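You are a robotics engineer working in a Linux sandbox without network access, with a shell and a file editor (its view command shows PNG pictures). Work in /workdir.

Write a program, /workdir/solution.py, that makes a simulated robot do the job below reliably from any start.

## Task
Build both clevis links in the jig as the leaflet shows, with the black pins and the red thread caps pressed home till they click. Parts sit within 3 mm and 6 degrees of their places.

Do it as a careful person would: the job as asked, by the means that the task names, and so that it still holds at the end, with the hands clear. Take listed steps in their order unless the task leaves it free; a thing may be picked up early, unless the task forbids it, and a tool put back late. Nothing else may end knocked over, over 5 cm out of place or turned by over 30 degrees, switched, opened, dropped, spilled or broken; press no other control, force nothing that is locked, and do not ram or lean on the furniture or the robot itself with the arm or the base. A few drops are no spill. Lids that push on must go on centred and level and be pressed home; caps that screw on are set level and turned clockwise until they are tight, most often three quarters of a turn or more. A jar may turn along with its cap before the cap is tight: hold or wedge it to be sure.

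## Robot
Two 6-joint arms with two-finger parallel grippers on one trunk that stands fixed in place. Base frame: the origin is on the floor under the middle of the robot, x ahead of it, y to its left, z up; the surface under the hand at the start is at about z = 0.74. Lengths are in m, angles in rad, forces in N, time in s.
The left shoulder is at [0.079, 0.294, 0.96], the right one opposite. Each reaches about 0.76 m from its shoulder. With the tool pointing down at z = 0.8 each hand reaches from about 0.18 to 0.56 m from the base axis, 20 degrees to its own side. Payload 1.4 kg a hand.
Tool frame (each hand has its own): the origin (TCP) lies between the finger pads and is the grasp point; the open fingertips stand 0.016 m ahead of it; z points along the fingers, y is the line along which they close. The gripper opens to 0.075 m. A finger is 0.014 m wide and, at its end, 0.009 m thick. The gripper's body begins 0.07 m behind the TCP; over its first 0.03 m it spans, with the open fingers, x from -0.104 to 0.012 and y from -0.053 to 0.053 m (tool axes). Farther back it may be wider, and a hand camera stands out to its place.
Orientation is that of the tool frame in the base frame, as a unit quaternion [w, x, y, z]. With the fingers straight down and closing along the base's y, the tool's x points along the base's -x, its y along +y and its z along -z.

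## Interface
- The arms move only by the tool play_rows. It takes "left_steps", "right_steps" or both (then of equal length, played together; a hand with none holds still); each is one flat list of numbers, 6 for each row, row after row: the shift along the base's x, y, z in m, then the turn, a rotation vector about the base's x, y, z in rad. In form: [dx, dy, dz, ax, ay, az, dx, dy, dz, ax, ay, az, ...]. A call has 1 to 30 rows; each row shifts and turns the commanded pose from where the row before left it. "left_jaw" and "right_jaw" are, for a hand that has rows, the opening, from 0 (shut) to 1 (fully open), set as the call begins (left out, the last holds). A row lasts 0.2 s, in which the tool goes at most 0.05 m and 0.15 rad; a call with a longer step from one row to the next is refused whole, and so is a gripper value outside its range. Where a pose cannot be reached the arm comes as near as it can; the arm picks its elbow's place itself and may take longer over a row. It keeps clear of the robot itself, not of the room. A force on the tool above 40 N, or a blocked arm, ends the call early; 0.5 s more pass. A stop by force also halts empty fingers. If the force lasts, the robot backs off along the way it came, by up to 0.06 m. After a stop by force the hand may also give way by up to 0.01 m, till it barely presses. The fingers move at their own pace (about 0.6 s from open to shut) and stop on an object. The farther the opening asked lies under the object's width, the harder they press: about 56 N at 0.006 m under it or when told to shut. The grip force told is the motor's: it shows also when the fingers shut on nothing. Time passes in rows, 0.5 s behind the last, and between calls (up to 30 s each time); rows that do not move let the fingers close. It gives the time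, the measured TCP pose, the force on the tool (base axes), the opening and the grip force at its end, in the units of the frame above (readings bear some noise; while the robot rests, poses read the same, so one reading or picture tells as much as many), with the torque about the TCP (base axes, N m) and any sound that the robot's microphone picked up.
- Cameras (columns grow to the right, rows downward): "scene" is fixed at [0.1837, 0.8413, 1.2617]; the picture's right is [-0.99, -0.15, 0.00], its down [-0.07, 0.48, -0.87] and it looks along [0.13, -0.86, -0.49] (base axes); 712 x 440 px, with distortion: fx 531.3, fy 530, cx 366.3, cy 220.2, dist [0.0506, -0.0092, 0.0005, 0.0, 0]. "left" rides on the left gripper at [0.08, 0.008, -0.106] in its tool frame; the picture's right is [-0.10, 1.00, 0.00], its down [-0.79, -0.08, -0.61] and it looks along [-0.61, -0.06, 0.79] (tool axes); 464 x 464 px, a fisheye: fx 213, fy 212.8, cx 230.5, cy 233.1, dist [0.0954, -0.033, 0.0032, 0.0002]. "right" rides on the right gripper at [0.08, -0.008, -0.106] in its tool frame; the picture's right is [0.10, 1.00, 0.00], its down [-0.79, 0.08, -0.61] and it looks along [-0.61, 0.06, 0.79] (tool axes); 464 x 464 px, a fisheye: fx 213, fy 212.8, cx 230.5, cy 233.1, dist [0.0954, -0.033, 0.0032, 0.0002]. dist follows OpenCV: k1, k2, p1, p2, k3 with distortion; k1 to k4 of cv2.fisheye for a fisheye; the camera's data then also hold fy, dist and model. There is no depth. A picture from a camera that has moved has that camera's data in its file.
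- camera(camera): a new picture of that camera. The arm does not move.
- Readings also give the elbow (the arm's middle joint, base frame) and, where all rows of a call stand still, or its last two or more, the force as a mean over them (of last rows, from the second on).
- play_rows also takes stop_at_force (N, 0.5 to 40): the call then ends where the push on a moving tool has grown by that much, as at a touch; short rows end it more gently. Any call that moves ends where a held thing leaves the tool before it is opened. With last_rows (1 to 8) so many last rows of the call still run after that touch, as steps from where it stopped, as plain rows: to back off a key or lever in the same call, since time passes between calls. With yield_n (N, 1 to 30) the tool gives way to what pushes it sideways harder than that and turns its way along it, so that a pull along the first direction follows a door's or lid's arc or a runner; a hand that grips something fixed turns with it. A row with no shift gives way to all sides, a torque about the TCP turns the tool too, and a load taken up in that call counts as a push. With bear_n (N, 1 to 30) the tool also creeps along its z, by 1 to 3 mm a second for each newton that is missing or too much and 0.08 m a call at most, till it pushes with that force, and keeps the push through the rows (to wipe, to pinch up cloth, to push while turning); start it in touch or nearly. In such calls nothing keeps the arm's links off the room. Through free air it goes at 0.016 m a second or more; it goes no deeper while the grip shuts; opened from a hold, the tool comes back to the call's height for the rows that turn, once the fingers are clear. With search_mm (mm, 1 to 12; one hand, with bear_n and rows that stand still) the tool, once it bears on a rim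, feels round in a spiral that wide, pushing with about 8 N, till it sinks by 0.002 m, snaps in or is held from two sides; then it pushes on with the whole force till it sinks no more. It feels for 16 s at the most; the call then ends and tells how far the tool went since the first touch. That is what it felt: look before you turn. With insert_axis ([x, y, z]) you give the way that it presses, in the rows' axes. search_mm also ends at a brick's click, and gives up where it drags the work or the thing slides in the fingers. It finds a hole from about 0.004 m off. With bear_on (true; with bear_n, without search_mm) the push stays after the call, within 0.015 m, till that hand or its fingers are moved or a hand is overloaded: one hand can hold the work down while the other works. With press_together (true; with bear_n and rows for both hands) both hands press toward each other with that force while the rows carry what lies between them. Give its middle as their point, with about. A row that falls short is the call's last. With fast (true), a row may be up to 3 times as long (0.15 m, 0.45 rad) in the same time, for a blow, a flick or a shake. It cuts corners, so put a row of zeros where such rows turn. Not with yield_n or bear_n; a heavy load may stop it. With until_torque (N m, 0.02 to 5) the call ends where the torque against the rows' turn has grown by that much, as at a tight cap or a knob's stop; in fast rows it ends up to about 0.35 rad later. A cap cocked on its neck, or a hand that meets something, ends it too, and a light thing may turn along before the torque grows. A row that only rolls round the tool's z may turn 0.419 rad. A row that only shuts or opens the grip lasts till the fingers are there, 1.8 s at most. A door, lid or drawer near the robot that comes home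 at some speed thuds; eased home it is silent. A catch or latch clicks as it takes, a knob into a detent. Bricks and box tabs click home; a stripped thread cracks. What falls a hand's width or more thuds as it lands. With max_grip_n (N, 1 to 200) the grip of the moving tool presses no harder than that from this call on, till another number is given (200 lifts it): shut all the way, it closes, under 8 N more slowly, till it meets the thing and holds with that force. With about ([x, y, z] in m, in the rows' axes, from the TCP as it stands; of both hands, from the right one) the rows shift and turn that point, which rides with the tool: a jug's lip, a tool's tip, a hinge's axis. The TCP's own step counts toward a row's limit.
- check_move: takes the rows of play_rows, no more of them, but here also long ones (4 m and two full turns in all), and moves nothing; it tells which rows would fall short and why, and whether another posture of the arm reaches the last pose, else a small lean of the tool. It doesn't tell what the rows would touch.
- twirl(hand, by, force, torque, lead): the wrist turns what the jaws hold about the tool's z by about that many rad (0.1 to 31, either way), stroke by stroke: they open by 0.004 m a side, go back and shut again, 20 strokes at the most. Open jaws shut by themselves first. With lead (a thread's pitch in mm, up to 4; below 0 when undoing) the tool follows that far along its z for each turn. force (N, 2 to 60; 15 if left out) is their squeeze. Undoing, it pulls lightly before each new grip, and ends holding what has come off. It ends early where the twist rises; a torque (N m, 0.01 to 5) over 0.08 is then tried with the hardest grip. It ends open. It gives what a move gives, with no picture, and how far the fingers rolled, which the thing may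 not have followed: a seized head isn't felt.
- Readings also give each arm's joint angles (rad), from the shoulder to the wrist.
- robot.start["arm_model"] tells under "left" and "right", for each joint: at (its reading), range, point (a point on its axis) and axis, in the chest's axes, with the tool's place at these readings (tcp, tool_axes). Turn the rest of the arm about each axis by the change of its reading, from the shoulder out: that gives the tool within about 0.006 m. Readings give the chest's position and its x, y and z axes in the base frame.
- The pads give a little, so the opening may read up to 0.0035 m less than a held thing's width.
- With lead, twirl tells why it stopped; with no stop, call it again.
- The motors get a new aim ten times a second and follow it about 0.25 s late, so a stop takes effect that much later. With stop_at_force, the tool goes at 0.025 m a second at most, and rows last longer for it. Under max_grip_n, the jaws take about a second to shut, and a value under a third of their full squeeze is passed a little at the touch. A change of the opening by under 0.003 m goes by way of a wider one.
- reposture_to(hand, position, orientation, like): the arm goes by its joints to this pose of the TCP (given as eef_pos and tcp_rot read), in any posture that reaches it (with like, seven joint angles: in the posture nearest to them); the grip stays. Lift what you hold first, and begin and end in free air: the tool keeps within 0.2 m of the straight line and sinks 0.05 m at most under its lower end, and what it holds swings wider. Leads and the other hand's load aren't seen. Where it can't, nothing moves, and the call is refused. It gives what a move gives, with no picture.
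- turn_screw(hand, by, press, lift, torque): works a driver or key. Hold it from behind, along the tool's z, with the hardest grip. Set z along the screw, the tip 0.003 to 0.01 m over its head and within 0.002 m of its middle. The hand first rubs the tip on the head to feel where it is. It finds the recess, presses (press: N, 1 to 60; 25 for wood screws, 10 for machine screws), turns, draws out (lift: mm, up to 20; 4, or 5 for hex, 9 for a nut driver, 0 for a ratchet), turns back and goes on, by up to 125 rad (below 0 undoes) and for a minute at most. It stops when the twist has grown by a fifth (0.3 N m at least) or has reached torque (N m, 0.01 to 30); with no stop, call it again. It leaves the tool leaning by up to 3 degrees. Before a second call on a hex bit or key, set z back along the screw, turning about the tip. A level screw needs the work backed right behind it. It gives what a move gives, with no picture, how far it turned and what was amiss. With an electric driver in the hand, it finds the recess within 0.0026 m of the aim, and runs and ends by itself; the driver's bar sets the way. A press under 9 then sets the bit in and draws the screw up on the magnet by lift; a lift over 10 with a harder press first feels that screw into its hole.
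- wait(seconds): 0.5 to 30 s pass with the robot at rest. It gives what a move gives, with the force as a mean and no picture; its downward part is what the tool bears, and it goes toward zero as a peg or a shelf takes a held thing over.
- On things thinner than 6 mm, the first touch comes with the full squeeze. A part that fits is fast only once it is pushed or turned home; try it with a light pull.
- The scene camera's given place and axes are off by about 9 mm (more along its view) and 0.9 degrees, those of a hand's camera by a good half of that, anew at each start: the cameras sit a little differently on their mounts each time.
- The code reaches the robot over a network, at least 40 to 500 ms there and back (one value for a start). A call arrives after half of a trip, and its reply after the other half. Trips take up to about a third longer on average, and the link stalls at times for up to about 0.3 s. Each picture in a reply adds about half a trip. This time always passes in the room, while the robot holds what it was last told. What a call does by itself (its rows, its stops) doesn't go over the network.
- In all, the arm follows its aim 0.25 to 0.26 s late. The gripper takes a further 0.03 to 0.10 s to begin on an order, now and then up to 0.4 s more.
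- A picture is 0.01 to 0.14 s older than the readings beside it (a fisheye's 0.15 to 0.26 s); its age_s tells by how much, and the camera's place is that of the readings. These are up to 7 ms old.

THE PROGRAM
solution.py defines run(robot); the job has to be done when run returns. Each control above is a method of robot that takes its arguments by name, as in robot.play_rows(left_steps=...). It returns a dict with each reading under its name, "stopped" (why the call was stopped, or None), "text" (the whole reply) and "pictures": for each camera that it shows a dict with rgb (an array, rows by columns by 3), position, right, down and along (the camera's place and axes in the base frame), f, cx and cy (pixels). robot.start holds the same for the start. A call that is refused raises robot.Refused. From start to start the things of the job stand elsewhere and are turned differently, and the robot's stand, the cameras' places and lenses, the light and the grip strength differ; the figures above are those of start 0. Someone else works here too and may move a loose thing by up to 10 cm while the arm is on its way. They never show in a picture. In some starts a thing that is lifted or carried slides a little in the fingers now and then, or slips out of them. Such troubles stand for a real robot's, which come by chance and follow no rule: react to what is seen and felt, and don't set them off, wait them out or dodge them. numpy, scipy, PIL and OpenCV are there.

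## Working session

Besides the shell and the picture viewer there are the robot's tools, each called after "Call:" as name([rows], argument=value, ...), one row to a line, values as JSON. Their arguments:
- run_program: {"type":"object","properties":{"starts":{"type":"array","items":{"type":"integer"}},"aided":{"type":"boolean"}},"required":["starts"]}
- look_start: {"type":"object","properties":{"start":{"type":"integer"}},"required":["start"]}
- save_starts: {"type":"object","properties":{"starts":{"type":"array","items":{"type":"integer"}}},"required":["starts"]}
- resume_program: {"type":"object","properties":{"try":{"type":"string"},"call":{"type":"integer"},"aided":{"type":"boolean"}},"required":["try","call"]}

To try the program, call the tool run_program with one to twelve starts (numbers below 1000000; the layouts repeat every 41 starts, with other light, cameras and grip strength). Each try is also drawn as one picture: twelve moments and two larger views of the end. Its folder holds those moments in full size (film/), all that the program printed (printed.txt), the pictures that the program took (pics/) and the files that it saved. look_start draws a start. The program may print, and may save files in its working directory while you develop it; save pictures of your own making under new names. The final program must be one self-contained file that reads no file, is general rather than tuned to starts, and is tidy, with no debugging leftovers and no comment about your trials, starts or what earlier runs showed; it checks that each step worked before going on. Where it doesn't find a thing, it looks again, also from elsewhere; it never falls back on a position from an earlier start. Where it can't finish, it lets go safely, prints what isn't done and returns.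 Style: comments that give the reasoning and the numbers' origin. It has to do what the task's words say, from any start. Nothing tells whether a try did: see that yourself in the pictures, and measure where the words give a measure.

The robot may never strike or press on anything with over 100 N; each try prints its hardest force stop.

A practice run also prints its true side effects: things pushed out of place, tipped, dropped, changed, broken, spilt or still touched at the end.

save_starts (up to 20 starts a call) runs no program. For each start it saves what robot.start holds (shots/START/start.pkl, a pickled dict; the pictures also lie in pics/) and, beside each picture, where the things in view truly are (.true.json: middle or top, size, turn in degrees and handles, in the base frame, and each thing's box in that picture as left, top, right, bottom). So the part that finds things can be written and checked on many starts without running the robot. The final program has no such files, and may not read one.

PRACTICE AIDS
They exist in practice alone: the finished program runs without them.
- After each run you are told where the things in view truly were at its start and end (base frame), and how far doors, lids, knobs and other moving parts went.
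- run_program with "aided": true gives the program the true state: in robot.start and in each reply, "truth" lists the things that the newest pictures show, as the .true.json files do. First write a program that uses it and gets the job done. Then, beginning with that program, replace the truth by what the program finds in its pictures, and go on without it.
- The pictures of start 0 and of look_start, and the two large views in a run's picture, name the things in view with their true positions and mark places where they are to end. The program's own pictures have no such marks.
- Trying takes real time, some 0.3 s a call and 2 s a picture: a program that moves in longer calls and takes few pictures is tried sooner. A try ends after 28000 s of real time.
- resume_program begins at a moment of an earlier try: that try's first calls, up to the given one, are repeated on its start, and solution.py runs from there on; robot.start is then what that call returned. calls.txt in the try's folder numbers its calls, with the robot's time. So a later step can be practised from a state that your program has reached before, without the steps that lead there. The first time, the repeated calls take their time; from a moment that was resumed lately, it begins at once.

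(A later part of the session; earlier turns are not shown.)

```bash
cd /workdir && cat src/45_arm.py src/60_plan.py
```

```text
# ---------------------------------------------------------------- moving an arm

FULL_OPENING = 0.075
# A joint only moves once its command leads it by about so much (rad): friction over stiffness.
DEAD_BAND = np.array([4, 7, 8, 8, 5, 4]) * 1e-3
STIFFNESS = np.array([80, 80, 80, 10, 10, 10.0])        # N m per rad, from the forces read under a known lead
# Shaking the joints, ever less, leaves them in the middle of that band and halves the miss to 0.6 mm.
# The wrist is shaken against the shoulder and the elbow, so that the fingertips hardly move.
SHAKE = np.outer(np.r_[np.linspace(2.2, 0.7, 8) * np.tile((1, -1), 4), 0], DEAD_BAND * (1, 1, 1, -1, 1, 1))
NO_LOAD = np.zeros((0, 3))


class Trouble(Exception):
    """A step did not go as it should."""


class Short(Trouble):
    """The robot kept the arm from meeting itself, and so from getting where it was told."""


class Arm:
    """One arm. Poses given to it and told by it are true ones, as far as the calibration knows."""

    def __init__(self, robot, hand, calibration, sounds):
        self.robot, self.hand, self.calibration, self.sounds = robot, hand, calibration, sounds
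        self.note(robot.start)
        self.aim = self.read                # the commanded pose, kept in step with the robot's
        self.droop = np.zeros(6)            # how far the joints come to rest from their command
        self.table_colour = self.seen = None

    def note(self, reply):
        w, x, y, z = reply[self.hand + "_tcp_rot"]
        self.read = pose(reply[self.hand + "_eef_pos"], Rotation.from_quat([x, y, z, w]).as_matrix())
        self.q = inverse(self.hand, self.read)[0]
        self.width = reply[self.hand + "_gripper_width"]

    def listen(self, reply):
        self.sounds += re.findall("snap|click|pop", str(reply.get("heard", "")))

    def pose(self):
        return self.calibration.tool(self.hand, self.q)

    def joints(self, T):
        return self.calibration.joints(self.hand, T)[0]

    def play(self, commands, jaw=None):
        """Send one row for each commanded pose, or more where a step is too long for one."""
        rows, aim, how = [], self.aim, {}
        for T in commands:
            step = step_between(aim, T)
            count = int(max(np.linalg.norm(step[:3]) / 0.049, np.linalg.norm(step[3:]) / 0.148)) + 1
            for left in range(count, 0, -1):
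                # The robot keeps four decimals of a row, so the aim is tracked with just those.
                rows.append((step_between(aim, T) / left).round(4))
                aim = stepped(aim, rows[-1])
        if jaw is not None:
            how[self.hand + "_jaw"] = float(np.clip(jaw / FULL_OPENING, 0, 1))
        for i in range(0, len(rows), 30):
            try:
                reply = self.robot.play_rows(**{self.hand + "_steps": np.ravel(rows[i:i + 30]).tolist()}, **how)
            except self.robot.Refused as refusal:
                raise Trouble(f"a move was refused: {refusal}") from refusal
            self.note(reply)
            self.listen(reply)
            if reply["stopped"]:
                self.aim = self.read
                raise Trouble(f"the {self.hand} arm was stopped: {reply['stopped']}")
            if "out of reach" in reply["text"]:
                # The robot went on from as near as it got. A few millimetres are made up by the moves that follow.
                self.aim = self.command(self.q)
                if i + 30 < len(rows) or np.linalg.norm(self.aim[:3, 3] - aim[:3, 3]) > 0.015:
                    raise Short(f"the {self.hand} arm fell short of a pose")
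                return
        self.aim = aim

    def command(self, q):
        return forward(self.hand, np.clip(q + self.droop, JOINT_LOW + 0.005, JOINT_HIGH - 0.005))

    def follow(self, path, jaw=None, learn=0.25, shake=False):
        """Go through these joint readings, leading each joint by its friction. The share `learn` of what
        is missed at the end counts as droop from then on; it has to be 0 if something is touched."""
        path = np.vstack([self.q, path])
        lead, commands = np.zeros(6), []
        for a, b in zip(path, path[1:]):
            lead = np.clip(0.6 * DEAD_BAND * (b - a) / 0.003 + lead, -0.6 * DEAD_BAND, 0.6 * DEAD_BAND)
            commands.append(self.command(b + lead))
        commands += [self.command(path[-1] + by) for by in SHAKE if shake]
        # A picture is a quarter of a second old; the still row lets the arm come to rest before one.
        self.play(commands + commands[-1:], jaw)
        self.droop += learn * np.clip(path[-1] - self.q, -0.02, 0.02)

    def straight(self, A, B, step):
        """Joint readings along the straight line from pose A to pose B."""
        move = step_between(A, B)
        count = int(max(np.linalg.norm(move[:3]) / step, np.linalg.norm(move[3:]) / 0.14)) + 1
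        return list(self.joints(np.array([stepped(A, move * (i + 1) / count) for i in range(count)])))

    def line(self, *poses, step=0.03, **how):
        poses = (self.pose(),) + poses
        self.follow([q for A, B in zip(poses, poses[1:]) for q in self.straight(A, B, step)], **how)

    def settle(self, T, tolerance, clearance=0.005):
        """Come to rest at T within these tolerances (mm); tells whether that worked. With little clearance under
        the fingertips the joints are shaken higher up, and the table may be met up to 3 mm sooner than reckoned."""
        for slack in (1, 1.4, 2, 3):
            if clearance > 0.012:
                self.line(T, step=0.006, learn=0.5, shake=True)
            else:
                self.line(raised(T, 5 * MM), step=0.008, learn=0.5 * (slack == 1), shake=True)
                self.line(T, step=0.0025, learn=0.5)
            miss = step_between(self.pose(), T)[:3] / MM
            say("settle", miss, clearance / MM)  #dbg
            miss[2] += np.clip(-miss[2], 0, np.clip(3 - clearance / MM, 0, 2))
            if np.linalg.norm(miss / tolerance) < slack:
                return True
        return False

    def lead(self, q, force, point):
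        """How far the commands have to lead the joints for a point on the tool to push with this force."""
        at = act(forward(self.hand, q + 1e-4 * np.eye(7, 6, -1)), [point])[:, 0]
        return (at[1:] - at[0]) @ force * 1e4 / STIFFNESS

    def press(self, T, force, point, rows=4):
        """Head for T and build up a push there. Leading each joint by its own share keeps the soft wrist
        from bending aside, as it would if the tool were only told to go deeper."""
        start, q = self.q, self.joints(T)
        with suppress(Short):       # the commands may lie where the arm could not be; it then pushes less
            self.follow(np.linspace(start, q + self.lead(q, force, point), rows + 1)[1:], learn=0)

    def relax(self):
        self.play([self.command(self.q)] * 2)

    def grip(self, opening):
        self.play([self.aim] * 2, opening)

    def aloft(self, T, height):
        """T raised to a height; drawn toward the shoulder where it would be out of reach, or away from the slab."""
        ways = unit((shoulder(self.hand) - T[:3, 3]) * (1, 1, 0)), (1, 0, 0)
        options = pose(np.multiply.outer(np.arange(12) * 0.01, ways).reshape(-1, 3)) @ raised(T, max(0, height - T[2, 3]))
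        q, slack = self.calibration.joints(self.hand, options)
        return options[np.argmax((slack > 0.02) * (1 + (gap_to_robot(self.hand, options, q, self.width) > 0)))]

    def swing(self, A, B, pull):
        """Poses from A to B by way of the joints, so that the wrist never winds up. The tool stays
        as high as on the straight line, and is drawn toward the shoulder by pull halfway."""
        t = np.linspace(0, 1, 61)[:, None]
        poses = self.calibration.tool(self.hand, self.joints(A) * (1 - t) + self.joints(B) * t)
        poses[:, 2, 3] = np.maximum(poses[:, 2, 3], np.linspace(A[2, 3], B[2, 3], len(t)))
        poses[:, :2, 3] += pull * np.sin(np.pi * t) * unit(shoulder(self.hand)[:2] - poses[:, :2, 3])
        return poses

    def route(self, T, room, opening, load):
        """Joint readings that lead to T over everything on the table, as low as 12 mm to spare allow:
        a load that slips falls less far."""
        here, best = self.pose(), (-np.inf, None)
        for height in (0.80, 0.82, 0.84, 0.87, 0.90, 0.94, 0.98):
            for pull in (0, 0.05, -0.04, 0.1):
                poses = self.swing(self.aloft(here, height), self.aloft(T, height), pull)
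                q, slack = self.calibration.joints(self.hand, poses)
                gap = min(room.travel_gap(self.hand, poses, q, opening, load).min(), 12 * MM)
                if gap > best[0] + MM and (slack[1:] > -0.1).all():
                    best = gap, poses
            if best[0] > 11 * MM:
                break
        poses = best[1]
        if poses is None:
            raise Trouble(f"the {self.hand} arm finds no way")
        steps = np.array([step_between(P, Q) for P, Q in zip(poses, poses[1:])])
        rows = np.r_[0, np.maximum(np.linalg.norm(steps[:, :3], axis=1) / 0.043,
                                   np.linalg.norm(steps[:, 3:], axis=1) / 0.132).cumsum()]
        marks = np.linspace(0, rows[-1], int(rows[-1]) + 2)[1:]
        path = list(np.array([np.interp(marks, rows, joint) for joint in self.joints(poses).T]).T)
        # The arm cuts corners, so it is given a row to catch up at each.
        if not np.allclose(poses[0], here, atol=2 * MM):
            path = self.straight(here, poses[0], 0.03) + [self.joints(poses[0])] + path
        if not np.allclose(poses[-1], T, atol=2 * MM):
            path += path[-1:] + self.straight(poses[-1], T, 0.025)
        return path

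    def travel(self, T, room, jaw=None, load=NO_LOAD):
        """Go to T; if the robot turns the arm aside on the way, once more from where it got."""
        try:
            self.follow(self.route(T, room, max(self.width, jaw or 0), load), jaw)
        except Short:
            self.follow(self.route(T, room, max(self.width, jaw or 0), load), jaw)

    def look(self):
        reply = self.robot.camera(camera=self.hand)
        self.listen(reply)
        self.seen = view = View(reply["pictures"][self.hand])
        view.hand, view.q, view.width = self.hand, self.q, self.width
        if self.table_colour is not None:
            view.balance(self.table_colour)
        place_view(self.calibration, view)
        return view


# ---------------------------------------------------------------- choosing grips

def skin(shape):
    """Points all over a shape, about 2 mm apart or closer."""
    points = []
    for corners in shape.corners:
        for a, b, c in corners[ConvexHull(corners).simplices]:
            a, b, c = sorted((a, b, c), key=lambda p: np.linalg.norm(p - (a + b + c) / 3))
            n = int(np.linalg.norm(c - a) / 0.002) + 2
            for u in np.linspace(0, 1, n):
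                points.extend(np.linspace(a + u * (c - a), b + u * (c - b), int(np.linalg.norm(b - a) * (1 - u) / 0.002) + 2))
    points = np.array(points)
    return points[np.unique(np.rint(points / 0.001), axis=0, return_index=True)[1]]


class Grips:
    """Tool poses G in a part's frame, with the part's width between the pads and how little they are liked."""

    def __init__(self, entries):
        self.G, self.width, self.cost = (np.array(column) for column in zip(*entries))


def grip(point, yaw, roll, tilt, pad, width, cost):
    """The part's point lies at pad = (x, z) in the tool frame; sizes in mm, angles in degrees."""
    R = rot(2, yaw * DEG) @ rot(0, roll * DEG) @ tool_axes(0, tilt * DEG)
    return pose((point - R @ (pad[0], 0, pad[1])) * MM, R), width * MM, cost


def near_tip(tilt, depth):
    """A spot on the pad that lies about `depth` above its lowest corner when it is tilted so."""
    angle = tilt * DEG
    corner = np.array([6 if tilt > 0 else -5, 16]) if abs(tilt) > 30 else np.array([0.5 + tilt / 30 * 5.5, 16])
    lowest = max(x * np.sin(angle) + 16 * np.cos(angle) for x in (6, -5))
    up = -np.array([np.sin(angle), np.cos(angle)])
    return corner + up * (depth - lowest - corner @ up)


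def list_grips(kind):
    tilts = (-45, -35, -25, -15, 0, 10, 20, 30, 38, 45, 50)
    if kind in NESTS:
        eye = NESTS[kind][1]
        for tilt, roll in product(tilts, (0, -7, 7, -13, 13)):
            # Leaning sideways, the pads hold a flat bar by its edges only.
            for x in (0, -eye / 2, eye / 2):
                yield grip((x, 0, 0), 0, roll, tilt, near_tip(tilt, 3.4 - abs(roll) / 6), 17.5, 0.3 * (x != 0) + abs(roll) / 8)
            for yaw, end, shift in product((-35, -25, 25, 35), (1, -1), (0, 3)):
                yield grip((end * eye, 0, 0), yaw, roll, tilt, near_tip(tilt, 3.4 - abs(roll) / 5) + (shift, 0), 25.2,
                           1.5 + abs(roll) / 8 + shift / 10)
    elif kind == "fork":
        for tilt, yaw in product(tilts, (0, 180)):
            yield grip((21, 0, 2), yaw, 0, tilt, near_tip(tilt, 7), 24.5, 0)
            yield grip((3, 0, 2), yaw, 0, tilt, near_tip(tilt, 7), 24.5, 1.5)
            yield grip((22.65, 0, 0), yaw + 90, 0, tilt, near_tip(tilt, 7), 69.8, 1)
            yield grip((21, 0, 0), yaw, 90, tilt, near_tip(tilt, 5), 23.8, 0)
            for roll, x in product(range(-80, 91, 10), (45, 49, 54)):
                yield grip((x, 0, 0), yaw, roll, tilt, near_tip(tilt, 5), 11.5, 0.8 + (x - 45) / 40)
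    else:
        for tilt in (0, 10, 20, 30, 38, 44, 50, 55, 60, 68, 78, 90, 105, 120, 135, 150, 165, 180):
            for tilt in {tilt, -tilt if 0 < tilt < 180 else tilt}:
                if kind == "bush":
                    # The nearer the fingertips it is held, the deeper it can be led into the bar.
                    yield grip((0, 0, 4.8), 0, 0, tilt, near_tip(tilt, 4.2) if abs(tilt) <= 20 else (0, 11.8), 20, 0)
                    yield grip((0, 0, -3), 0, 0, tilt, near_tip(np.clip(wrap((tilt + 180) * DEG) / DEG, -45, 45), 3), 14.8, 1)
                elif kind == "pin":
                    yield grip((0, 0, 16.5 if abs(tilt) <= 60 else 14.5), 0, 0, tilt, (0, 11.5), 17.4, 0)
                    for z in (-3, -13):
                        yield grip((0, 0, z), 0, 0, tilt, (0, 12.5), 9.8, 2)
                else:
                    for z, pad in product((0, 4, 7), (11.8, 13, 14.3, 15.6)):
                        yield grip((0, 0, z), 0, 0, tilt, (0, pad), 16.5, abs(z - 3) / 30 + (pad - 11.8) / 3)
        if kind == "cap":
            for roll, tilt in product((90, -90), (0, 20, 40)):
                yield grip((0, 0, 0), 0, roll, tilt, near_tip(tilt, 4.5), 21.7, 0.5)


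def usable_grips(kind):
    """Those grips in which the pads meet the part only where they are meant to."""
    points, kept = skin(SHAPES[kind]), []
    for G, width, cost in list_grips(kind):
        x, y, z = act(inv(G), points).T / MM
        between = (z < 16.5) & (x < 6.8) & (x > -5.8 - (16 - z) * 1.07)
        leaning = abs(G[2, 1]) * 9 if kind in NESTS else 0
        if between.any() and np.abs(y[between]).max() < width / MM / 2 + 0.4 + leaning / 2:
            kept.append((G, width, cost))
    return Grips(kept)


GRIPS = {kind: usable_grips(kind) for kind in SHAPES}
# The turns that leave a part looking the same.
TURNS = {kind: pose(R=rot(0 if kind == "fork" else 2, np.arange(0, 360, 10 if kind in ("bush", "pin", "cap") else 180) * DEG))
         for kind in SHAPES}
HOVER = pose((0, 0, -0.035))        # from here the camera sees a part whole, ahead of the fingertips


def spare(kind, T):
    """How much wider than a part at T the jaws open; a pin that stands must not even be brushed."""
    return 0.016 if kind == "pin" and is_upright(kind, T) else 0.008


def pose_costs(calibration, room, hand, T, opening):
    """What speaks against each of these tool poses: infinite where it cannot be had."""
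    q, slack = calibration.joints(hand, T)
    slack = np.minimum(slack, 2.75 - q[:, 2])       # folded more, the hand meets its own arm
    cost = np.where(slack > 0.03, 3 * np.maximum(0.3 - slack, 0), np.inf)
    ok = np.isfinite(cost)
    T, q, opening = T[ok], q[ok], (opening + np.zeros(len(T)))[ok]
    tips, body = fingers(T, opening), act(T, BODY)
    to_robot = gap_to_robot(hand, T, q, opening) / MM
    tight, near, wide, by_pins = (room.gap(*pair) / MM for pair in (
        (room.tight, tips), (room.near, tips), (room.wide, body), (room.by_pins, tips)))
    to_walls = np.minimum(room.gap(room.walls, body), room.gap(room.walls, tips)) / MM
    # With the camera behind the slab's edge, the hand would have to work blind.
    eye, pad = np.moveaxis(act(T, (EYE, PAD)), -2, 0)
    sight = eye + (pad - eye) * np.clip((eye[:, 2:] - SLAB_EDGE[1]) / (eye - pad)[:, 2:], 0, 1)
    cost[ok] += 2.5 * np.clip((SLAB_EDGE[0] - sight[:, 0]) / 0.012 + 1, 0, 1)
    # The arm is soft, so where there is no other way it may be let graze something.
    grazing = np.min([(to_robot - 2) / 5, (tight - 0.3) / 1.5, (wide - 2) / 3], 0)
    cost[ok] += np.select([grazing > 0, grazing > -1], [0, 8], np.inf) + (
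        np.clip(1.5 - to_robot / 8, 0, 1.5) + np.clip(-near / 4, 0, 0.8) + 0.5 * np.clip(1 - wide / 12, 0, 1)
        + np.clip(-by_pins / 8, 0, 1.2) + np.clip(-to_walls / 3, 0, 30))
    return cost


def grip_costs(calibration, room, hand, kind, way, grips, picking):
    """For each grip: the least cost of holding a part along these poses, to be picked up or let go at the
    last one, and the turn of the part that gives it."""
    held = TURNS[kind] @ grips.G[:, None]
    T = way[-1] @ held
    lean, roll = np.arccos(np.clip(-T[..., 2, 2], -1, 1)) / DEG, np.arcsin(np.abs(T[..., 2, 1]).clip(0, 1)) / DEG
    base = np.where(lean < 63, 0.02 * np.maximum(lean - 8, 0) + 0.02 * roll, np.inf)
    worst, shut = np.zeros(base.shape), grips.width[:, None] + np.zeros_like(base)
    wide = shut + spare(kind, way[-1])
    poses = [(T, wide), (T, shut + 0.003), (raised(T, 0.02), shut if picking else wide)]
    for P, opening in poses + ([(T @ HOVER, wide)] if picking else [(W @ held, shut) for W in way[:-1]]):
        ok = np.isfinite(base + worst)
        if ok.any():
            worst[ok] = np.maximum(worst[ok], pose_costs(calibration, room, hand, P[ok], opening[ok]))
    return (base + worst).min(1), (base + worst).argmin(1)


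def levelled(kind, T):
    """A round part's frame, spun so that its y is level: the listed grips then include level ones."""
    if kind not in ("bush", "pin", "cap"):
        return T
    y = unit(np.cross(UP, T[:3, 2])) if not is_upright(kind, T) else unit(np.cross(T[:3, 2], (1, 0, 0)))
    return pose(T[:3, 3], np.c_[np.cross(y, T[:3, 2]), y, T[:3, 2]])


# Heights over the plate (mm) of the seated parts' origins, and where a cap's middle lies on its fork.
BAR_HEIGHT, FORK_HEIGHT = SADDLE + 4.5, 11.9
BUSH_HEIGHT, PIN_HEIGHT, CAP_ALONG = SADDLE + 9 - 4.1, 2 * FORK_HEIGHT - 8.2, 48.5
# From the first look down to where it is let go: shifts (mm) of a part from its seat, in its own frame.
APPROACH = {"blue": [(0, 0, 16), (0, 0, 1)], "green": [(0, 0, 16), (0, 0, 1)], "bush": [(-22, 0, 17), (0, 0, 6)],
            "fork": [(43, 0, 9), (43, 0, 0)], "pin": [(16, 0, 37), (0, 0, 2)], "cap": [(-3, 0, 27), (0, 0, 0)]}


def seat_pose(kind, nest, end):
    """Where a part belongs, in the jig's frame; end is +1 or -1 for the two ends of a nest."""
    x, hole, _ = NESTS[nest]
    outward = rot(2, (end or 1) * np.pi / 2)
    if kind == "cap":
        return pose(np.multiply((x, end * (hole + CAP_ALONG), FORK_HEIGHT), MM), outward @ rot(1, np.pi / 2))
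    height = {"bush": BUSH_HEIGHT, "fork": FORK_HEIGHT, "pin": PIN_HEIGHT}.get(kind, BAR_HEIGHT)
    return pose(np.multiply((x, end * hole, height), MM), outward)


class Place:
    """Somewhere to bring a part: its poses on the way in. seat is (kind, nest, end), or None for a put-down."""

    def __init__(self, way, seat=None, cost=0.0):
        self.way, self.seat, self.cost = way, seat, cost


def seat_place(world, seat):
    T = world.calibration.jig() @ seat_pose(*seat)
    return Place([T @ pose(np.multiply(shift, MM)) for shift in APPROACH[seat[0]]], seat)


def obstacles(world, seats, margin=0.018):
    """The loose parts in the way to these seats, or in that of the fingers that push a fork or a cap home."""
    way = []
    for kind, nest, end in seats:
        T = world.calibration.jig() @ seat_pose(kind, nest, end)
        outward = world.calibration.jig()[:3, 1] * end
        way += [Part(kind, pose(outward * far * MM) @ T).core() for far in range(0, {"fork": 70, "cap": 60}.get(kind, 1), 10)]
    return [part for part in world.loose if part.failures < 5 and part.covers(np.vstack(way), margin)]


def stopovers(world, room, kind):
    """Free spots where a part could be put down, in each way it can rest, to be gripped afresh."""
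    on_table = cv2.resize(np.uint8(world.table > 0.15), None, fx=5, fy=5, interpolation=cv2.INTER_NEAREST)
    corner = np.rint((np.array([axis[0] for axis in TABLE_AXES]) - MAP_CORNER) / MM)
    on_table = cv2.warpAffine(on_table, np.array([[1, 0, corner[1]], [0, 1, corner[0]]]), MAP_SIZE[::-1])
    free = on_table & (room.tight < TABLE + MM) & (room.walls == 0)
    elbow_room = cv2.distanceTransform(np.uint8(free), cv2.DIST_L2, 3) * MM
    spots, places = grid(np.arange(0.24, 0.6, 0.01), np.arange(-0.36, 0.37, 0.01), TABLE).reshape(-1, 3), []
    for rest, dislike in PUT_DOWN[kind]:
        for yaw in [0] if is_upright(kind, rest) else np.arange(0, 180 if kind in NESTS else 360, 30) * DEG:
            core = Part(kind, pose(R=rot(2, yaw)) @ rest).core()
            space = elbow_room[tuple(np.moveaxis(cells(spots[:, None] + core), -1, 0))].min(1)
            for wish in ((0.42, 0), (0.38, 0.22), (0.38, -0.22), (0.5, 0.05)):
                merit = np.minimum(space, 0.045) * 5 - np.linalg.norm(spots[:, :2] - wish, axis=1) - 9 * (space < 0.028)
                T = pose(spots[merit.argmax()], rot(2, yaw)) @ rest
                if merit.max() > -1 and not any(np.abs(T - place.way[-1]).max() < 0.03 for place in places):
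                    places.append(Place([raised(T, 0.015), T], cost=dislike))
    if kind == "cap" and world.rack is not None:
        for T in world.rack @ np.array(CRADLES):
            if room.tight[tuple(cells(T[:3, 3]))] < T[2, 3]:
                places.append(Place([raised(T, 0.015), levelled(kind, T)], cost=2.5))
    return places


# How a part may be put down, and the cost of that: round things may roll off, a standing pin may topple.
PUT_DOWN = {"blue": [(resting(4.5), 2)], "green": [(resting(4.5), 2)], "fork": [(resting(11.9), 2)],
            "bush": [(resting(5.5), 2), (resting(9.6, 85), 5)], "pin": [(resting(21.5), 4), (resting(7.6, 82), 4)],
            "cap": [(resting(11), 4), (resting(11, 180), 4), (resting(8.2, 90), 5)]}


CHANCE = np.random.default_rng(0)


class Planner:
    """Finds the hand and grip that bring a part to its seat, if need be by way of one or two put-downs."""

    def __init__(self, world, kind):
        self.world, self.kind, self.grips, self.room = world, kind, GRIPS[kind], world.room()

    def costs(self, way, picking, room=None):
        """Costs and turns, each by hand and grip."""
        both = [grip_costs(self.world.calibration, room or self.room, hand, self.kind, way, self.grips, picking)
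                for hand in HANDS]
        return np.array([cost for cost, _ in both]), np.array([turn for _, turn in both])

    def onward(self, places, goal_costs, room):
        """For each stopover, the cost of getting from there to the goal."""
        take = np.array([self.costs(place.way[-1:], True, room)[0] for place in places]) + self.grips.cost
        put = np.array([self.costs(place.way, False, room)[0] for place in places])
        direct = (take + goal_costs).min((1, 2)) + [place.cost for place in places]
        twice = (take + (put + direct[:, None, None]).min(0)).min((1, 2)) + [place.cost for place in places]
        return np.minimum(direct, twice), put

    def choose(self, parts, seats, active, aside=False):
        """The next move, or None if there is none. With aside, it only takes a part to a free spot."""
        if not parts:
            return None
        for part in parts:
            part.T = levelled(self.kind, part.T)
        goals = [seat_place(self.world, seat) for seat in seats]
        rooms = [self.world.room(part) for part in parts]
        takes = [self.costs([part.T], True, room) for part, room in zip(parts, rooms)]
        extra = self.grips.cost + np.array([[0.3 * (hand != active)] for hand in HANDS])
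        # After failures chance has a say, so that the same grip is not tried over and over.
        takes = [(cost + extra + min(part.failures, 3) * CHANCE.random(cost.shape), turn)
                 for part, (cost, turn) in zip(parts, takes)]
        # From a hand that leans far, a bush and a pin are better gripped afresh: the one has only its thin flange
        # to be held by, and the other is seen from so low that its place over the hole hardly shows.
        tilt = np.arctan2(-self.grips.G[:, 2, 0], -self.grips.G[:, 2, 2]) / DEG
        steep = {"bush": np.abs(tilt), "pin": np.maximum(tilt, -tilt - 25)}.get(self.kind, 0)
        puts = [self.costs(goal.way, False)[0] + np.clip((steep - 25) / 2, 0, 7) for goal in goals]
        table = np.array([[(take + put).min() for put in puts] for take, _ in takes])
        barred = np.array([[not aside and any(other is not part for other in obstacles(self.world, [seat]))
                            for seat in seats] for part in parts])
        # By the near nest the hand has least room, and its back hangs over the far one; so the near one comes first.
        worth = (np.minimum(table, 9) + 50 * barred + [3 * (seat[1] == "blue") for seat in seats]
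                 + [[min(take.min(), 30) / 10 + 2 * part.failures] for part, (take, _) in zip(parts, takes)])
        for i, k in sorted(zip(*linear_sum_assignment(worth)), key=lambda pair: worth[pair]):
            if barred[i, k]:
                break
            (take, turn), total, place = takes[i], takes[i][0] + (np.inf if aside else puts[k]), goals[k]
            if total.min() > 4.5 and np.isfinite(take.min()):
                places = stopovers(self.world, self.room if aside else rooms[i], self.kind)
                for stop, rest, put in zip(places, *self.onward(places, puts[k], rooms[i])):
                    rest = min(rest, 20) if aside else rest
                    if (take + put + rest).min() < total.min():
                        total, place = take + put + rest, stop
            h, j = np.unravel_index(total.argmin(), total.shape)
            if np.isfinite(total[h, j]):
                G = TURNS[self.kind][turn[h, j]] @ self.grips.G[j]
                last = grip_costs(self.world.calibration, rooms[i], HANDS[h], self.kind, place.way,
                                  Grips([(G, self.grips.width[j], 0)]), False)[1][0]
                return Move(parts[i], HANDS[h], G, self.grips.width[j], place, last, goals[k], total[h, j])


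class Move:
    """G is the tool's pose in the part's frame; place is where it goes now, goal its seat."""

    def __init__(self, part, hand, G, width, place, turn, goal, cost):
        self.part, self.hand, self.G, self.width = part, hand, G, width
        self.place, self.turn, self.goal, self.cost = place, turn, goal, cost
```

```bash
cd /workdir && cat src/65_look.py src/70_skills.py
```

```text
# ---------------------------------------------------------------- looking for things with either hand

SEARCH_POINTS = np.array([(x, y, TABLE) for y in (-0.38, -0.22, -0.07, 0.07, 0.22, 0.38) for x in (0.15, 0.3, 0.46, 0.62)])
# Axes of the tool for looking, and where in them the camera has a free view past the fingers.
LOOKING = np.array([tool_axes(yaw * DEG, tilt * DEG) for yaw in range(-105, 106, 15) for tilt in range(-20, 51, 10)])
SIGHTS = np.array([far * unit((-np.tan(ahead * DEG), aside, 1))
                   for far in (0.175, 0.2, 0.23) for ahead in (-7, 6, 18, 28) for aside in (-0.5, 0, 0.5)])


class Station:
    """Both arms, and what they have seen and heard."""

    def __init__(self, robot):
        self.calibration, self.sounds, self.world = Calibration(), [], None
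        self.handled = set()                # the kinds of which one has been in a hand
        self.patience = 160                 # so many more pictures may be spent on searching
        self.arms = {hand: Arm(robot, hand, self.calibration, self.sounds) for hand in HANDS}
        # The hand that starts farther from the middle is the first to make room.
        self.active = max(HANDS, key=lambda hand: abs(self.arms[hand].read[1, 3]))

    def room(self):
        if self.world:
            return self.world.room()
        # Until the table has been seen, the hands keep high over it and away from its far end and sides.
        walls = np.zeros(MAP_SIZE, np.float32)
        walls[470:] = walls[:, :200] = walls[:, -200:] = 2
        return Room([(Shape().piece(box((100, 700), (-600, 600), (740, 800))), np.eye(4))], walls)

    def park(self):
        self.arms[self.active].travel(own_side(self.active, *PARKING), self.room())

    def use(self, hand):
        """The hands cannot come within 0.2 m of each other, so one waits aside while the other works."""
        if self.active != hand:
            self.park()
        self.active = hand
        return self.arms[hand]

    def best_of(self, T, dislike, opening, room, hands=HANDS):
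        """The hand and the index of the best of these ways (rows of tool poses); None if none can be had."""
        if not len(T):
            return None
        costs = {hand: dislike + 0.8 * (hand != self.active) + pose_costs(
            self.calibration, room, hand, T.reshape(-1, 4, 4), opening).reshape(len(T), -1).max(1) for hand in hands}
        hand = min(hands, key=lambda hand: costs[hand].min())
        return (hand, costs[hand].argmin()) if np.isfinite(costs[hand].min()) else None

    def survey(self, shift):
        views = []
        for hand in sorted(HANDS, key=lambda hand: hand == self.active):
            arm, own = self.use(hand), []
            for *place, opening in SURVEY:
                arm.travel(pose(shift) @ own_side(hand, *place), self.room(), opening)
                own.append(arm.look())
            if arm.table_colour is None:
                arm.table_colour = table_colour(own)
                for view in own:
                    view.balance(arm.table_colour)
            views += own
        return views

    def look_round(self):
        """Find the jig, calibrate the arms on it and note the loose parts."""
        views = []
        for shift in ((0, 0, 0), (0.02, 0, 0.04)):
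            views += self.survey(shift)
            self.calibration.forget()
            if calibrate(self.calibration, views):
                self.world = World(self.calibration, views)
                self.world.notice(views)
                say("found", [part.kind for part in self.world.loose])  #dbg
                return
        raise Trouble("the jig was not found")

    def lookouts(self, point, axes, opening, room):
        """Tool poses with these axes from which the camera sees a point: the poses, their lines of sight,
        and how little they are liked."""
        R, own = np.repeat(axes, len(SIGHTS), 0), np.tile(SIGHTS, (len(axes), 1))
        sights = (R @ own[..., None])[..., 0]
        T = pose(point - sights - R @ EYE, R)
        tips = fingers(T, opening)[:, :16]
        clear = ((room.gap(room.wide, tips) > 0.015) & (tips[..., 2].min(1) > TABLE + 0.05)
                 & ~SLAB.hides(point, point - sights, 0.014))
        behind = room.gap(room.near, point - sights[:, None] * np.linspace(0.1, 0.5, 12)[:, None]) < 0
        flat = np.maximum(np.arccos(-unit(sights)[:, 2]) / DEG - 35, 0)
        dislike = 3 * behind + 0.04 * flat + 10 * np.linalg.norm(own, axis=1) + 4 * np.abs(own[:, 1])
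        return T[clear], unit(sights[clear]), dislike[clear]

    def view_of(self, point, yaw):
        """A picture of a spot from 0.2 m off, about along yaw; None if no hand gets there."""
        room = self.room()
        T, sights, dislike = self.lookouts(point, LOOKING, 0.02, room)
        # The spot is wanted in the open middle of the picture, 25 degrees from straight down.
        wish = rot(2, yaw) @ (0.42, 0, -0.91)
        dislike += 3 * np.linalg.norm(sights - wish, axis=1) + 2 * np.linalg.norm(T[:, :3, :3] @ (-0.35, 0, 0.94) - sights, axis=1)
        best = self.best_of(T, dislike, 0.02, room)
        if best:
            arm = self.use(best[0])
            arm.travel(T[best[1]], room, 0.02)
            return arm.look()

    def search(self, kind, spots):
        """Look at these (point, yaw) in turn, until one more part of this kind is known."""
        count = len(self.world.parts(kind))
        for point, yaw in spots[:self.patience]:
            self.patience -= 1
            view = self.view_of(np.r_[point[:2], TABLE], yaw)
            if view:
                self.world.notice([view], around(point, 0.15), kind if kind in self.handled else None)
                say("search", kind, np.array(point), view.hand, [part.kind for part in self.world.loose])  #dbg
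            if len(self.world.parts(kind)) > count:
                return True
            count = len(self.world.parts(kind))
        return False

    def find_again(self, part, point, start=None):
        """Forget where a part was thought to lie, and look for it round a point, or on its way there from start."""
        world = self.world
        world.loose = [other for other in world.loose if other is not part]
        known = world.parts(part.kind)
        under_slab = [(np.array([0.15, point[1], TABLE]), 0)] * int(point[0] < 0.28)
        way = [] if start is None else np.linspace(point, start, int(np.linalg.norm(start - point) / 0.17) + 2)[1:]
        if not self.search(part.kind, [(point, 0)] + [(spot, 0) for spot in way] + under_slab + [(point, 1), (point, -1)]):
            world.hints[part.kind].append((9, point))
        for other in world.parts(part.kind):
            if other not in known:
                other.failures = part.failures + 1

    def search_table(self, kind, yaw):
        """Look for a missing part: first at the likely spots, then all over the table."""
        hints = [point for _, point in sorted(self.world.hints[kind], key=lambda hint: -hint[0])[:4]]
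        self.world.hints[kind] = []
        if kind == "cap" and self.world.rack is not None:
            hints.append(self.world.rack[:3, 3])
        # The grid is gone through from the side of the best hint, so that the hands change over only once.
        side = 1 if hints and hints[0][1] > 0 else -1
        return self.search(kind, [(point, yaw) for point in hints + list(SEARCH_POINTS[::-side])])


# ---------------------------------------------------------------- picking a part up and putting it down

class Load:
    """A part in a hand; H is its pose in the tool frame."""

    def __init__(self, part, H, tool):
        self.shape, self.H, self.prior, self.match = part.shape, H, H, 0.0
        # The pads centre it and square it. How high it lay is known least well.
        level = tool[:3, :3].T @ np.c_[unit(np.cross(tool[:3, 1], UP)), tool[:3, 1], UP]
        self.cov = (spread((0.8, 0.3, 0.8), 0, H[:3, :3].T @ level)
                    + self.scatter(0, (1, 1.2, 1.5 if part.kind in NESTS else 1)))

    def scatter(self, shift, turn):
        """A covariance from deviations along the tool's axes."""
        G = inv(self.H)
        return spread(shift, turn, G[:3, :3], act(G, PAD))

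    def refit(self, view, screens=()):
        """Measure how the part lies in the fingers; False if it should show but does not. Its distance from
        the camera hardly shows, so the fit starts from how it was gripped, unless it has clearly slid since."""
        if SLAB.hides(view.T[:3, 3], act(view.tool, [PAD]), 8 * MM)[0]:
            return True
        found = fit(view, self.shape, view.tool @ self.prior, self.cov, screens, 500)
        say("held", fmt(step_between(self.H, inv(view.tool) @ found.T)), "m%.2f s%.2f l%d" % (found.match, found.support, found.length))  #dbg
        if found.match < max(self.match - 0.15, 0.6):
            slid = fit(view, self.shape, view.tool @ self.H, self.scatter((3, 0.5, 3), (3, 7, 3)), screens, 3000)
            say("SLID?", fmt(step_between(self.H, inv(view.tool) @ slid.T)), "m%.2f>%.2f s%.2f>%.2f" % (found.match, slid.match, found.support, slid.support))  #dbg
            if slid.match + slid.support > found.match + found.support + 0.25:
                found, self.prior = slid, inv(view.tool) @ slid.T
        if found.match > 0.45:
            self.H, self.match = inv(view.tool) @ found.T, found.match
        keep(view, self.shape, view.tool @ self.H, "held", screens)  #dbg
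        return found.match > 0.45 or not found.length

    def shift(self, by):
        """Take the part to lie farther by this vector (tool axes) than the pictures had it."""
        self.H, self.prior = pose(by) @ self.H, pose(by) @ self.prior

    def points(self):
        return act(self.H, np.vstack(self.shape.corners)[::3])


class Carrier:
    """One arm moving one part."""

    def __init__(self, station, move):
        self.station, self.world, self.move = station, station.world, move
        self.part, self.kind = move.part, move.part.kind
        self.arm = station.use(move.hand)
        self.load = self.picked_at = self.turn = None

    def opening(self, T):
        return self.move.width + spare(self.kind, T)

    def first_look(self, hover, opening):
        """A picture of the part along another line than from the pose hover, if it can be with the wrist as there."""
        station, middle, room = self.station, self.part.middle(), self.world.room(self.part)
        T, sights, dislike = station.lookouts(middle, np.vstack([hover[None, :3, :3], LOOKING]), opening, room)
        parallax = np.arccos(np.clip(sights @ unit(middle - act(hover, EYE)), -1, 1)) / DEG
        turn = np.linalg.norm(T[:, :3, :3] - hover[:3, :3], axis=(1, 2))
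        best = station.best_of(T, dislike + np.maximum(40 - parallax, 0) / 10 + turn, opening, room, [self.arm.hand])
        say("lookout", best and ypr(T[best[1]]), best and "parallax %.0f steep %.0f" % (parallax[best[1]], np.arccos(-sights[best[1], 2]) / DEG))  #dbg
        self.arm.travel(T[best[1]] if best else self.arm.aloft(raised(hover, 0.05), 0), self.world.room(), opening)
        return self.arm.look()

    def approach(self):
        """Go up to the part; returns its pose as the hand sees it, or None if the plan no longer holds."""
        arm, world, move, part = self.arm, self.world, self.move, self.part
        opening, planned = self.opening(part.T), part.T
        first = self.first_look(part.T @ move.G @ HOVER, opening)
        world.notice([first], around(part.middle(), 0.06))
        keep(first, part.shape, part.T, "hover")  #dbg
        say("first", fmt(step_between(planned, part.T)), part.seen_in is first)  #dbg
        if part not in world.loose or part.seen_in is not first or part.T[:3, 2] @ planned[:3, 2] < 0:
            return None
        T, room = part.T @ move.G, world.room(part)
        if not np.isfinite(pose_costs(world.calibration, room, arm.hand, raised(T, 3 * MM)[None], opening)[0]):
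            return None
        arm.travel(raised(T @ HOVER, 0.02), world.room())
        arm.line(T @ HOVER, step=0.01)
        # Away from the jig the hand's height over the table is known to only some 1.6 mm, so the part's distance is
        # also taken from where the two lines of sight cross. The move between the pictures is good to 1.2 mm.
        seen, cov = part.T, on_table(self.kind, part.T, 3, 2, lift=1.6)
        around_it = [(shape, at, 0) for shape, at in world.things(part)[1:]]
        for view in (first, arm.look()):
            found = fit(view, part.shape, seen, cov, around_it, 800)
            keep(view, part.shape, found.T, "hover")  #dbg
            say("hover", fmt(step_between(part.T, found.T)), "m%.2f s%.2f l%d" % (found.match, found.support, found.length))  #dbg
            if found.match > 0.5:
                seen, cov = found.T, found.cov + spread(1.2, 0.3)
            elif view is not first and found.length > 40 and not SLAB.hides(view.T[:3, 3], part.middle()[None], 0.02)[0]:
                return None         # it has been moved meanwhile
        return seen

    def pick(self, seen):
        arm, move, part = self.arm, self.move, self.part
        T, room = seen @ move.G, self.world.room(part)
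        clearance = room.gap(room.tight, fingers(part.T @ move.G, self.opening(seen)))
        arm.line(T @ pose((0, 0, -0.028)), raised(T @ pose((0, 0, -0.015)), 5 * MM), step=0.011)
        # The pads give about a millimetre. A cap that reads wider has been caught together with the rack's ribs.
        widest = move.width + (0 if self.kind == "cap" else 2 * MM)
        for higher in (0, 2.5 * MM):
            if higher:
                arm.grip(self.opening(seen))
            if not arm.settle(raised(T, higher), (1.5, 1.5, 1), clearance):
                raise Trouble(f"the fingers do not get down to the {self.kind}")
            # Shutting, the pads move the part only along their own y and square it to themselves.
            missed = untwist(inv(arm.pose()) @ T) * (1, 0, 1, 0, 1, 0)
            arm.grip(0)
            say("width", arm.width / MM, move.width / MM, fmt(missed))  #dbg
            if arm.width < widest:
                break
        if not move.width - 4 * MM < arm.width < widest:
            raise Trouble(f"the fingers did not get the {self.kind}")
        self.load, self.picked_at = Load(part, twist(missed) @ inv(move.G), T), arm.pose()
        self.world.loose.remove(part)
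        self.station.handled.add(self.kind)
        free = pose(part.way_out) @ arm.pose()
        arm.line(free, raised(free, 0.022), step=0.005 if part.way_out.any() else 0.012)
        if not self.load.refit(arm.look()):
            raise Trouble(f"the {self.kind} does not lie in the fingers as it should")

    def holding(self):
        return self.load is not None and self.arm.width > 5 * MM

    def tool_for(self, T, shift=(0, 0, 0)):
        """The tool's pose that puts the part at T, shifted by so many mm in that frame."""
        return T @ pose(np.multiply(shift, MM)) @ self.turn @ inv(self.load.H)

    def cost_of(self, place, room):
        """The cost of bringing the part there as it is held now, and the best turn of it."""
        grips = Grips([(inv(self.load.H), self.move.width, 0)])
        cost, turn = grip_costs(self.world.calibration, room, self.arm.hand, self.kind, place.way, grips, False)
        return cost[0], turn[0] if np.isfinite(cost[0]) else self.move.turn

    def carry(self, place):
        """Take the part to the start of its way in."""
        room = self.world.room()
        self.turn = TURNS[self.kind][self.cost_of(place, room)[1]]
        self.arm.travel(self.tool_for(place.way[0]), room, load=self.load.points())

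    def let_go(self):
        self.part.T, self.load = self.arm.pose() @ self.load.H, None
        self.arm.grip(self.opening(self.part.T))
        self.arm.line(raised(self.arm.pose(), 0.02), step=0.01)

    def set_down(self, tool, T):
        """Lower the part until it rests at T, and leave it there; tool is the tool's pose for that."""
        self.arm.line(raised(tool, 4 * MM), step=0.008, learn=0.5)
        self.arm.line(raised(tool, -3.5 * MM), step=0.003, learn=0)
        self.arm.relax()
        self.let_go()
        self.part.T, self.part.way_out = T, np.zeros(3)
        self.world.loose.append(self.part)

    def put_down(self, place):
        self.carry(place)
        self.load.refit(self.arm.look())
        self.set_down(self.tool_for(place.way[-1]), place.way[-1] @ self.turn)

    def put_back(self):
        """Lay the part where it came from, or on a free spot if it came out of its seat."""
        room = self.world.room()
        if self.part.way_out.any():
            self.put_down(min(stopovers(self.world, room, self.kind), key=lambda place: self.cost_of(place, room)[0]))
        else:
            self.arm.travel(raised(self.picked_at, 0.02), room, load=self.load.points())
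            self.set_down(self.picked_at, self.part.T)

    def withdraw(self):
        """Open the empty fingers and draw them up."""
        arm, self.load = self.arm, None
        arm.grip(max(arm.width + 0.004, self.opening(self.part.T)))
        arm.line(raised(arm.pose(), 0.025), step=0.012)
```

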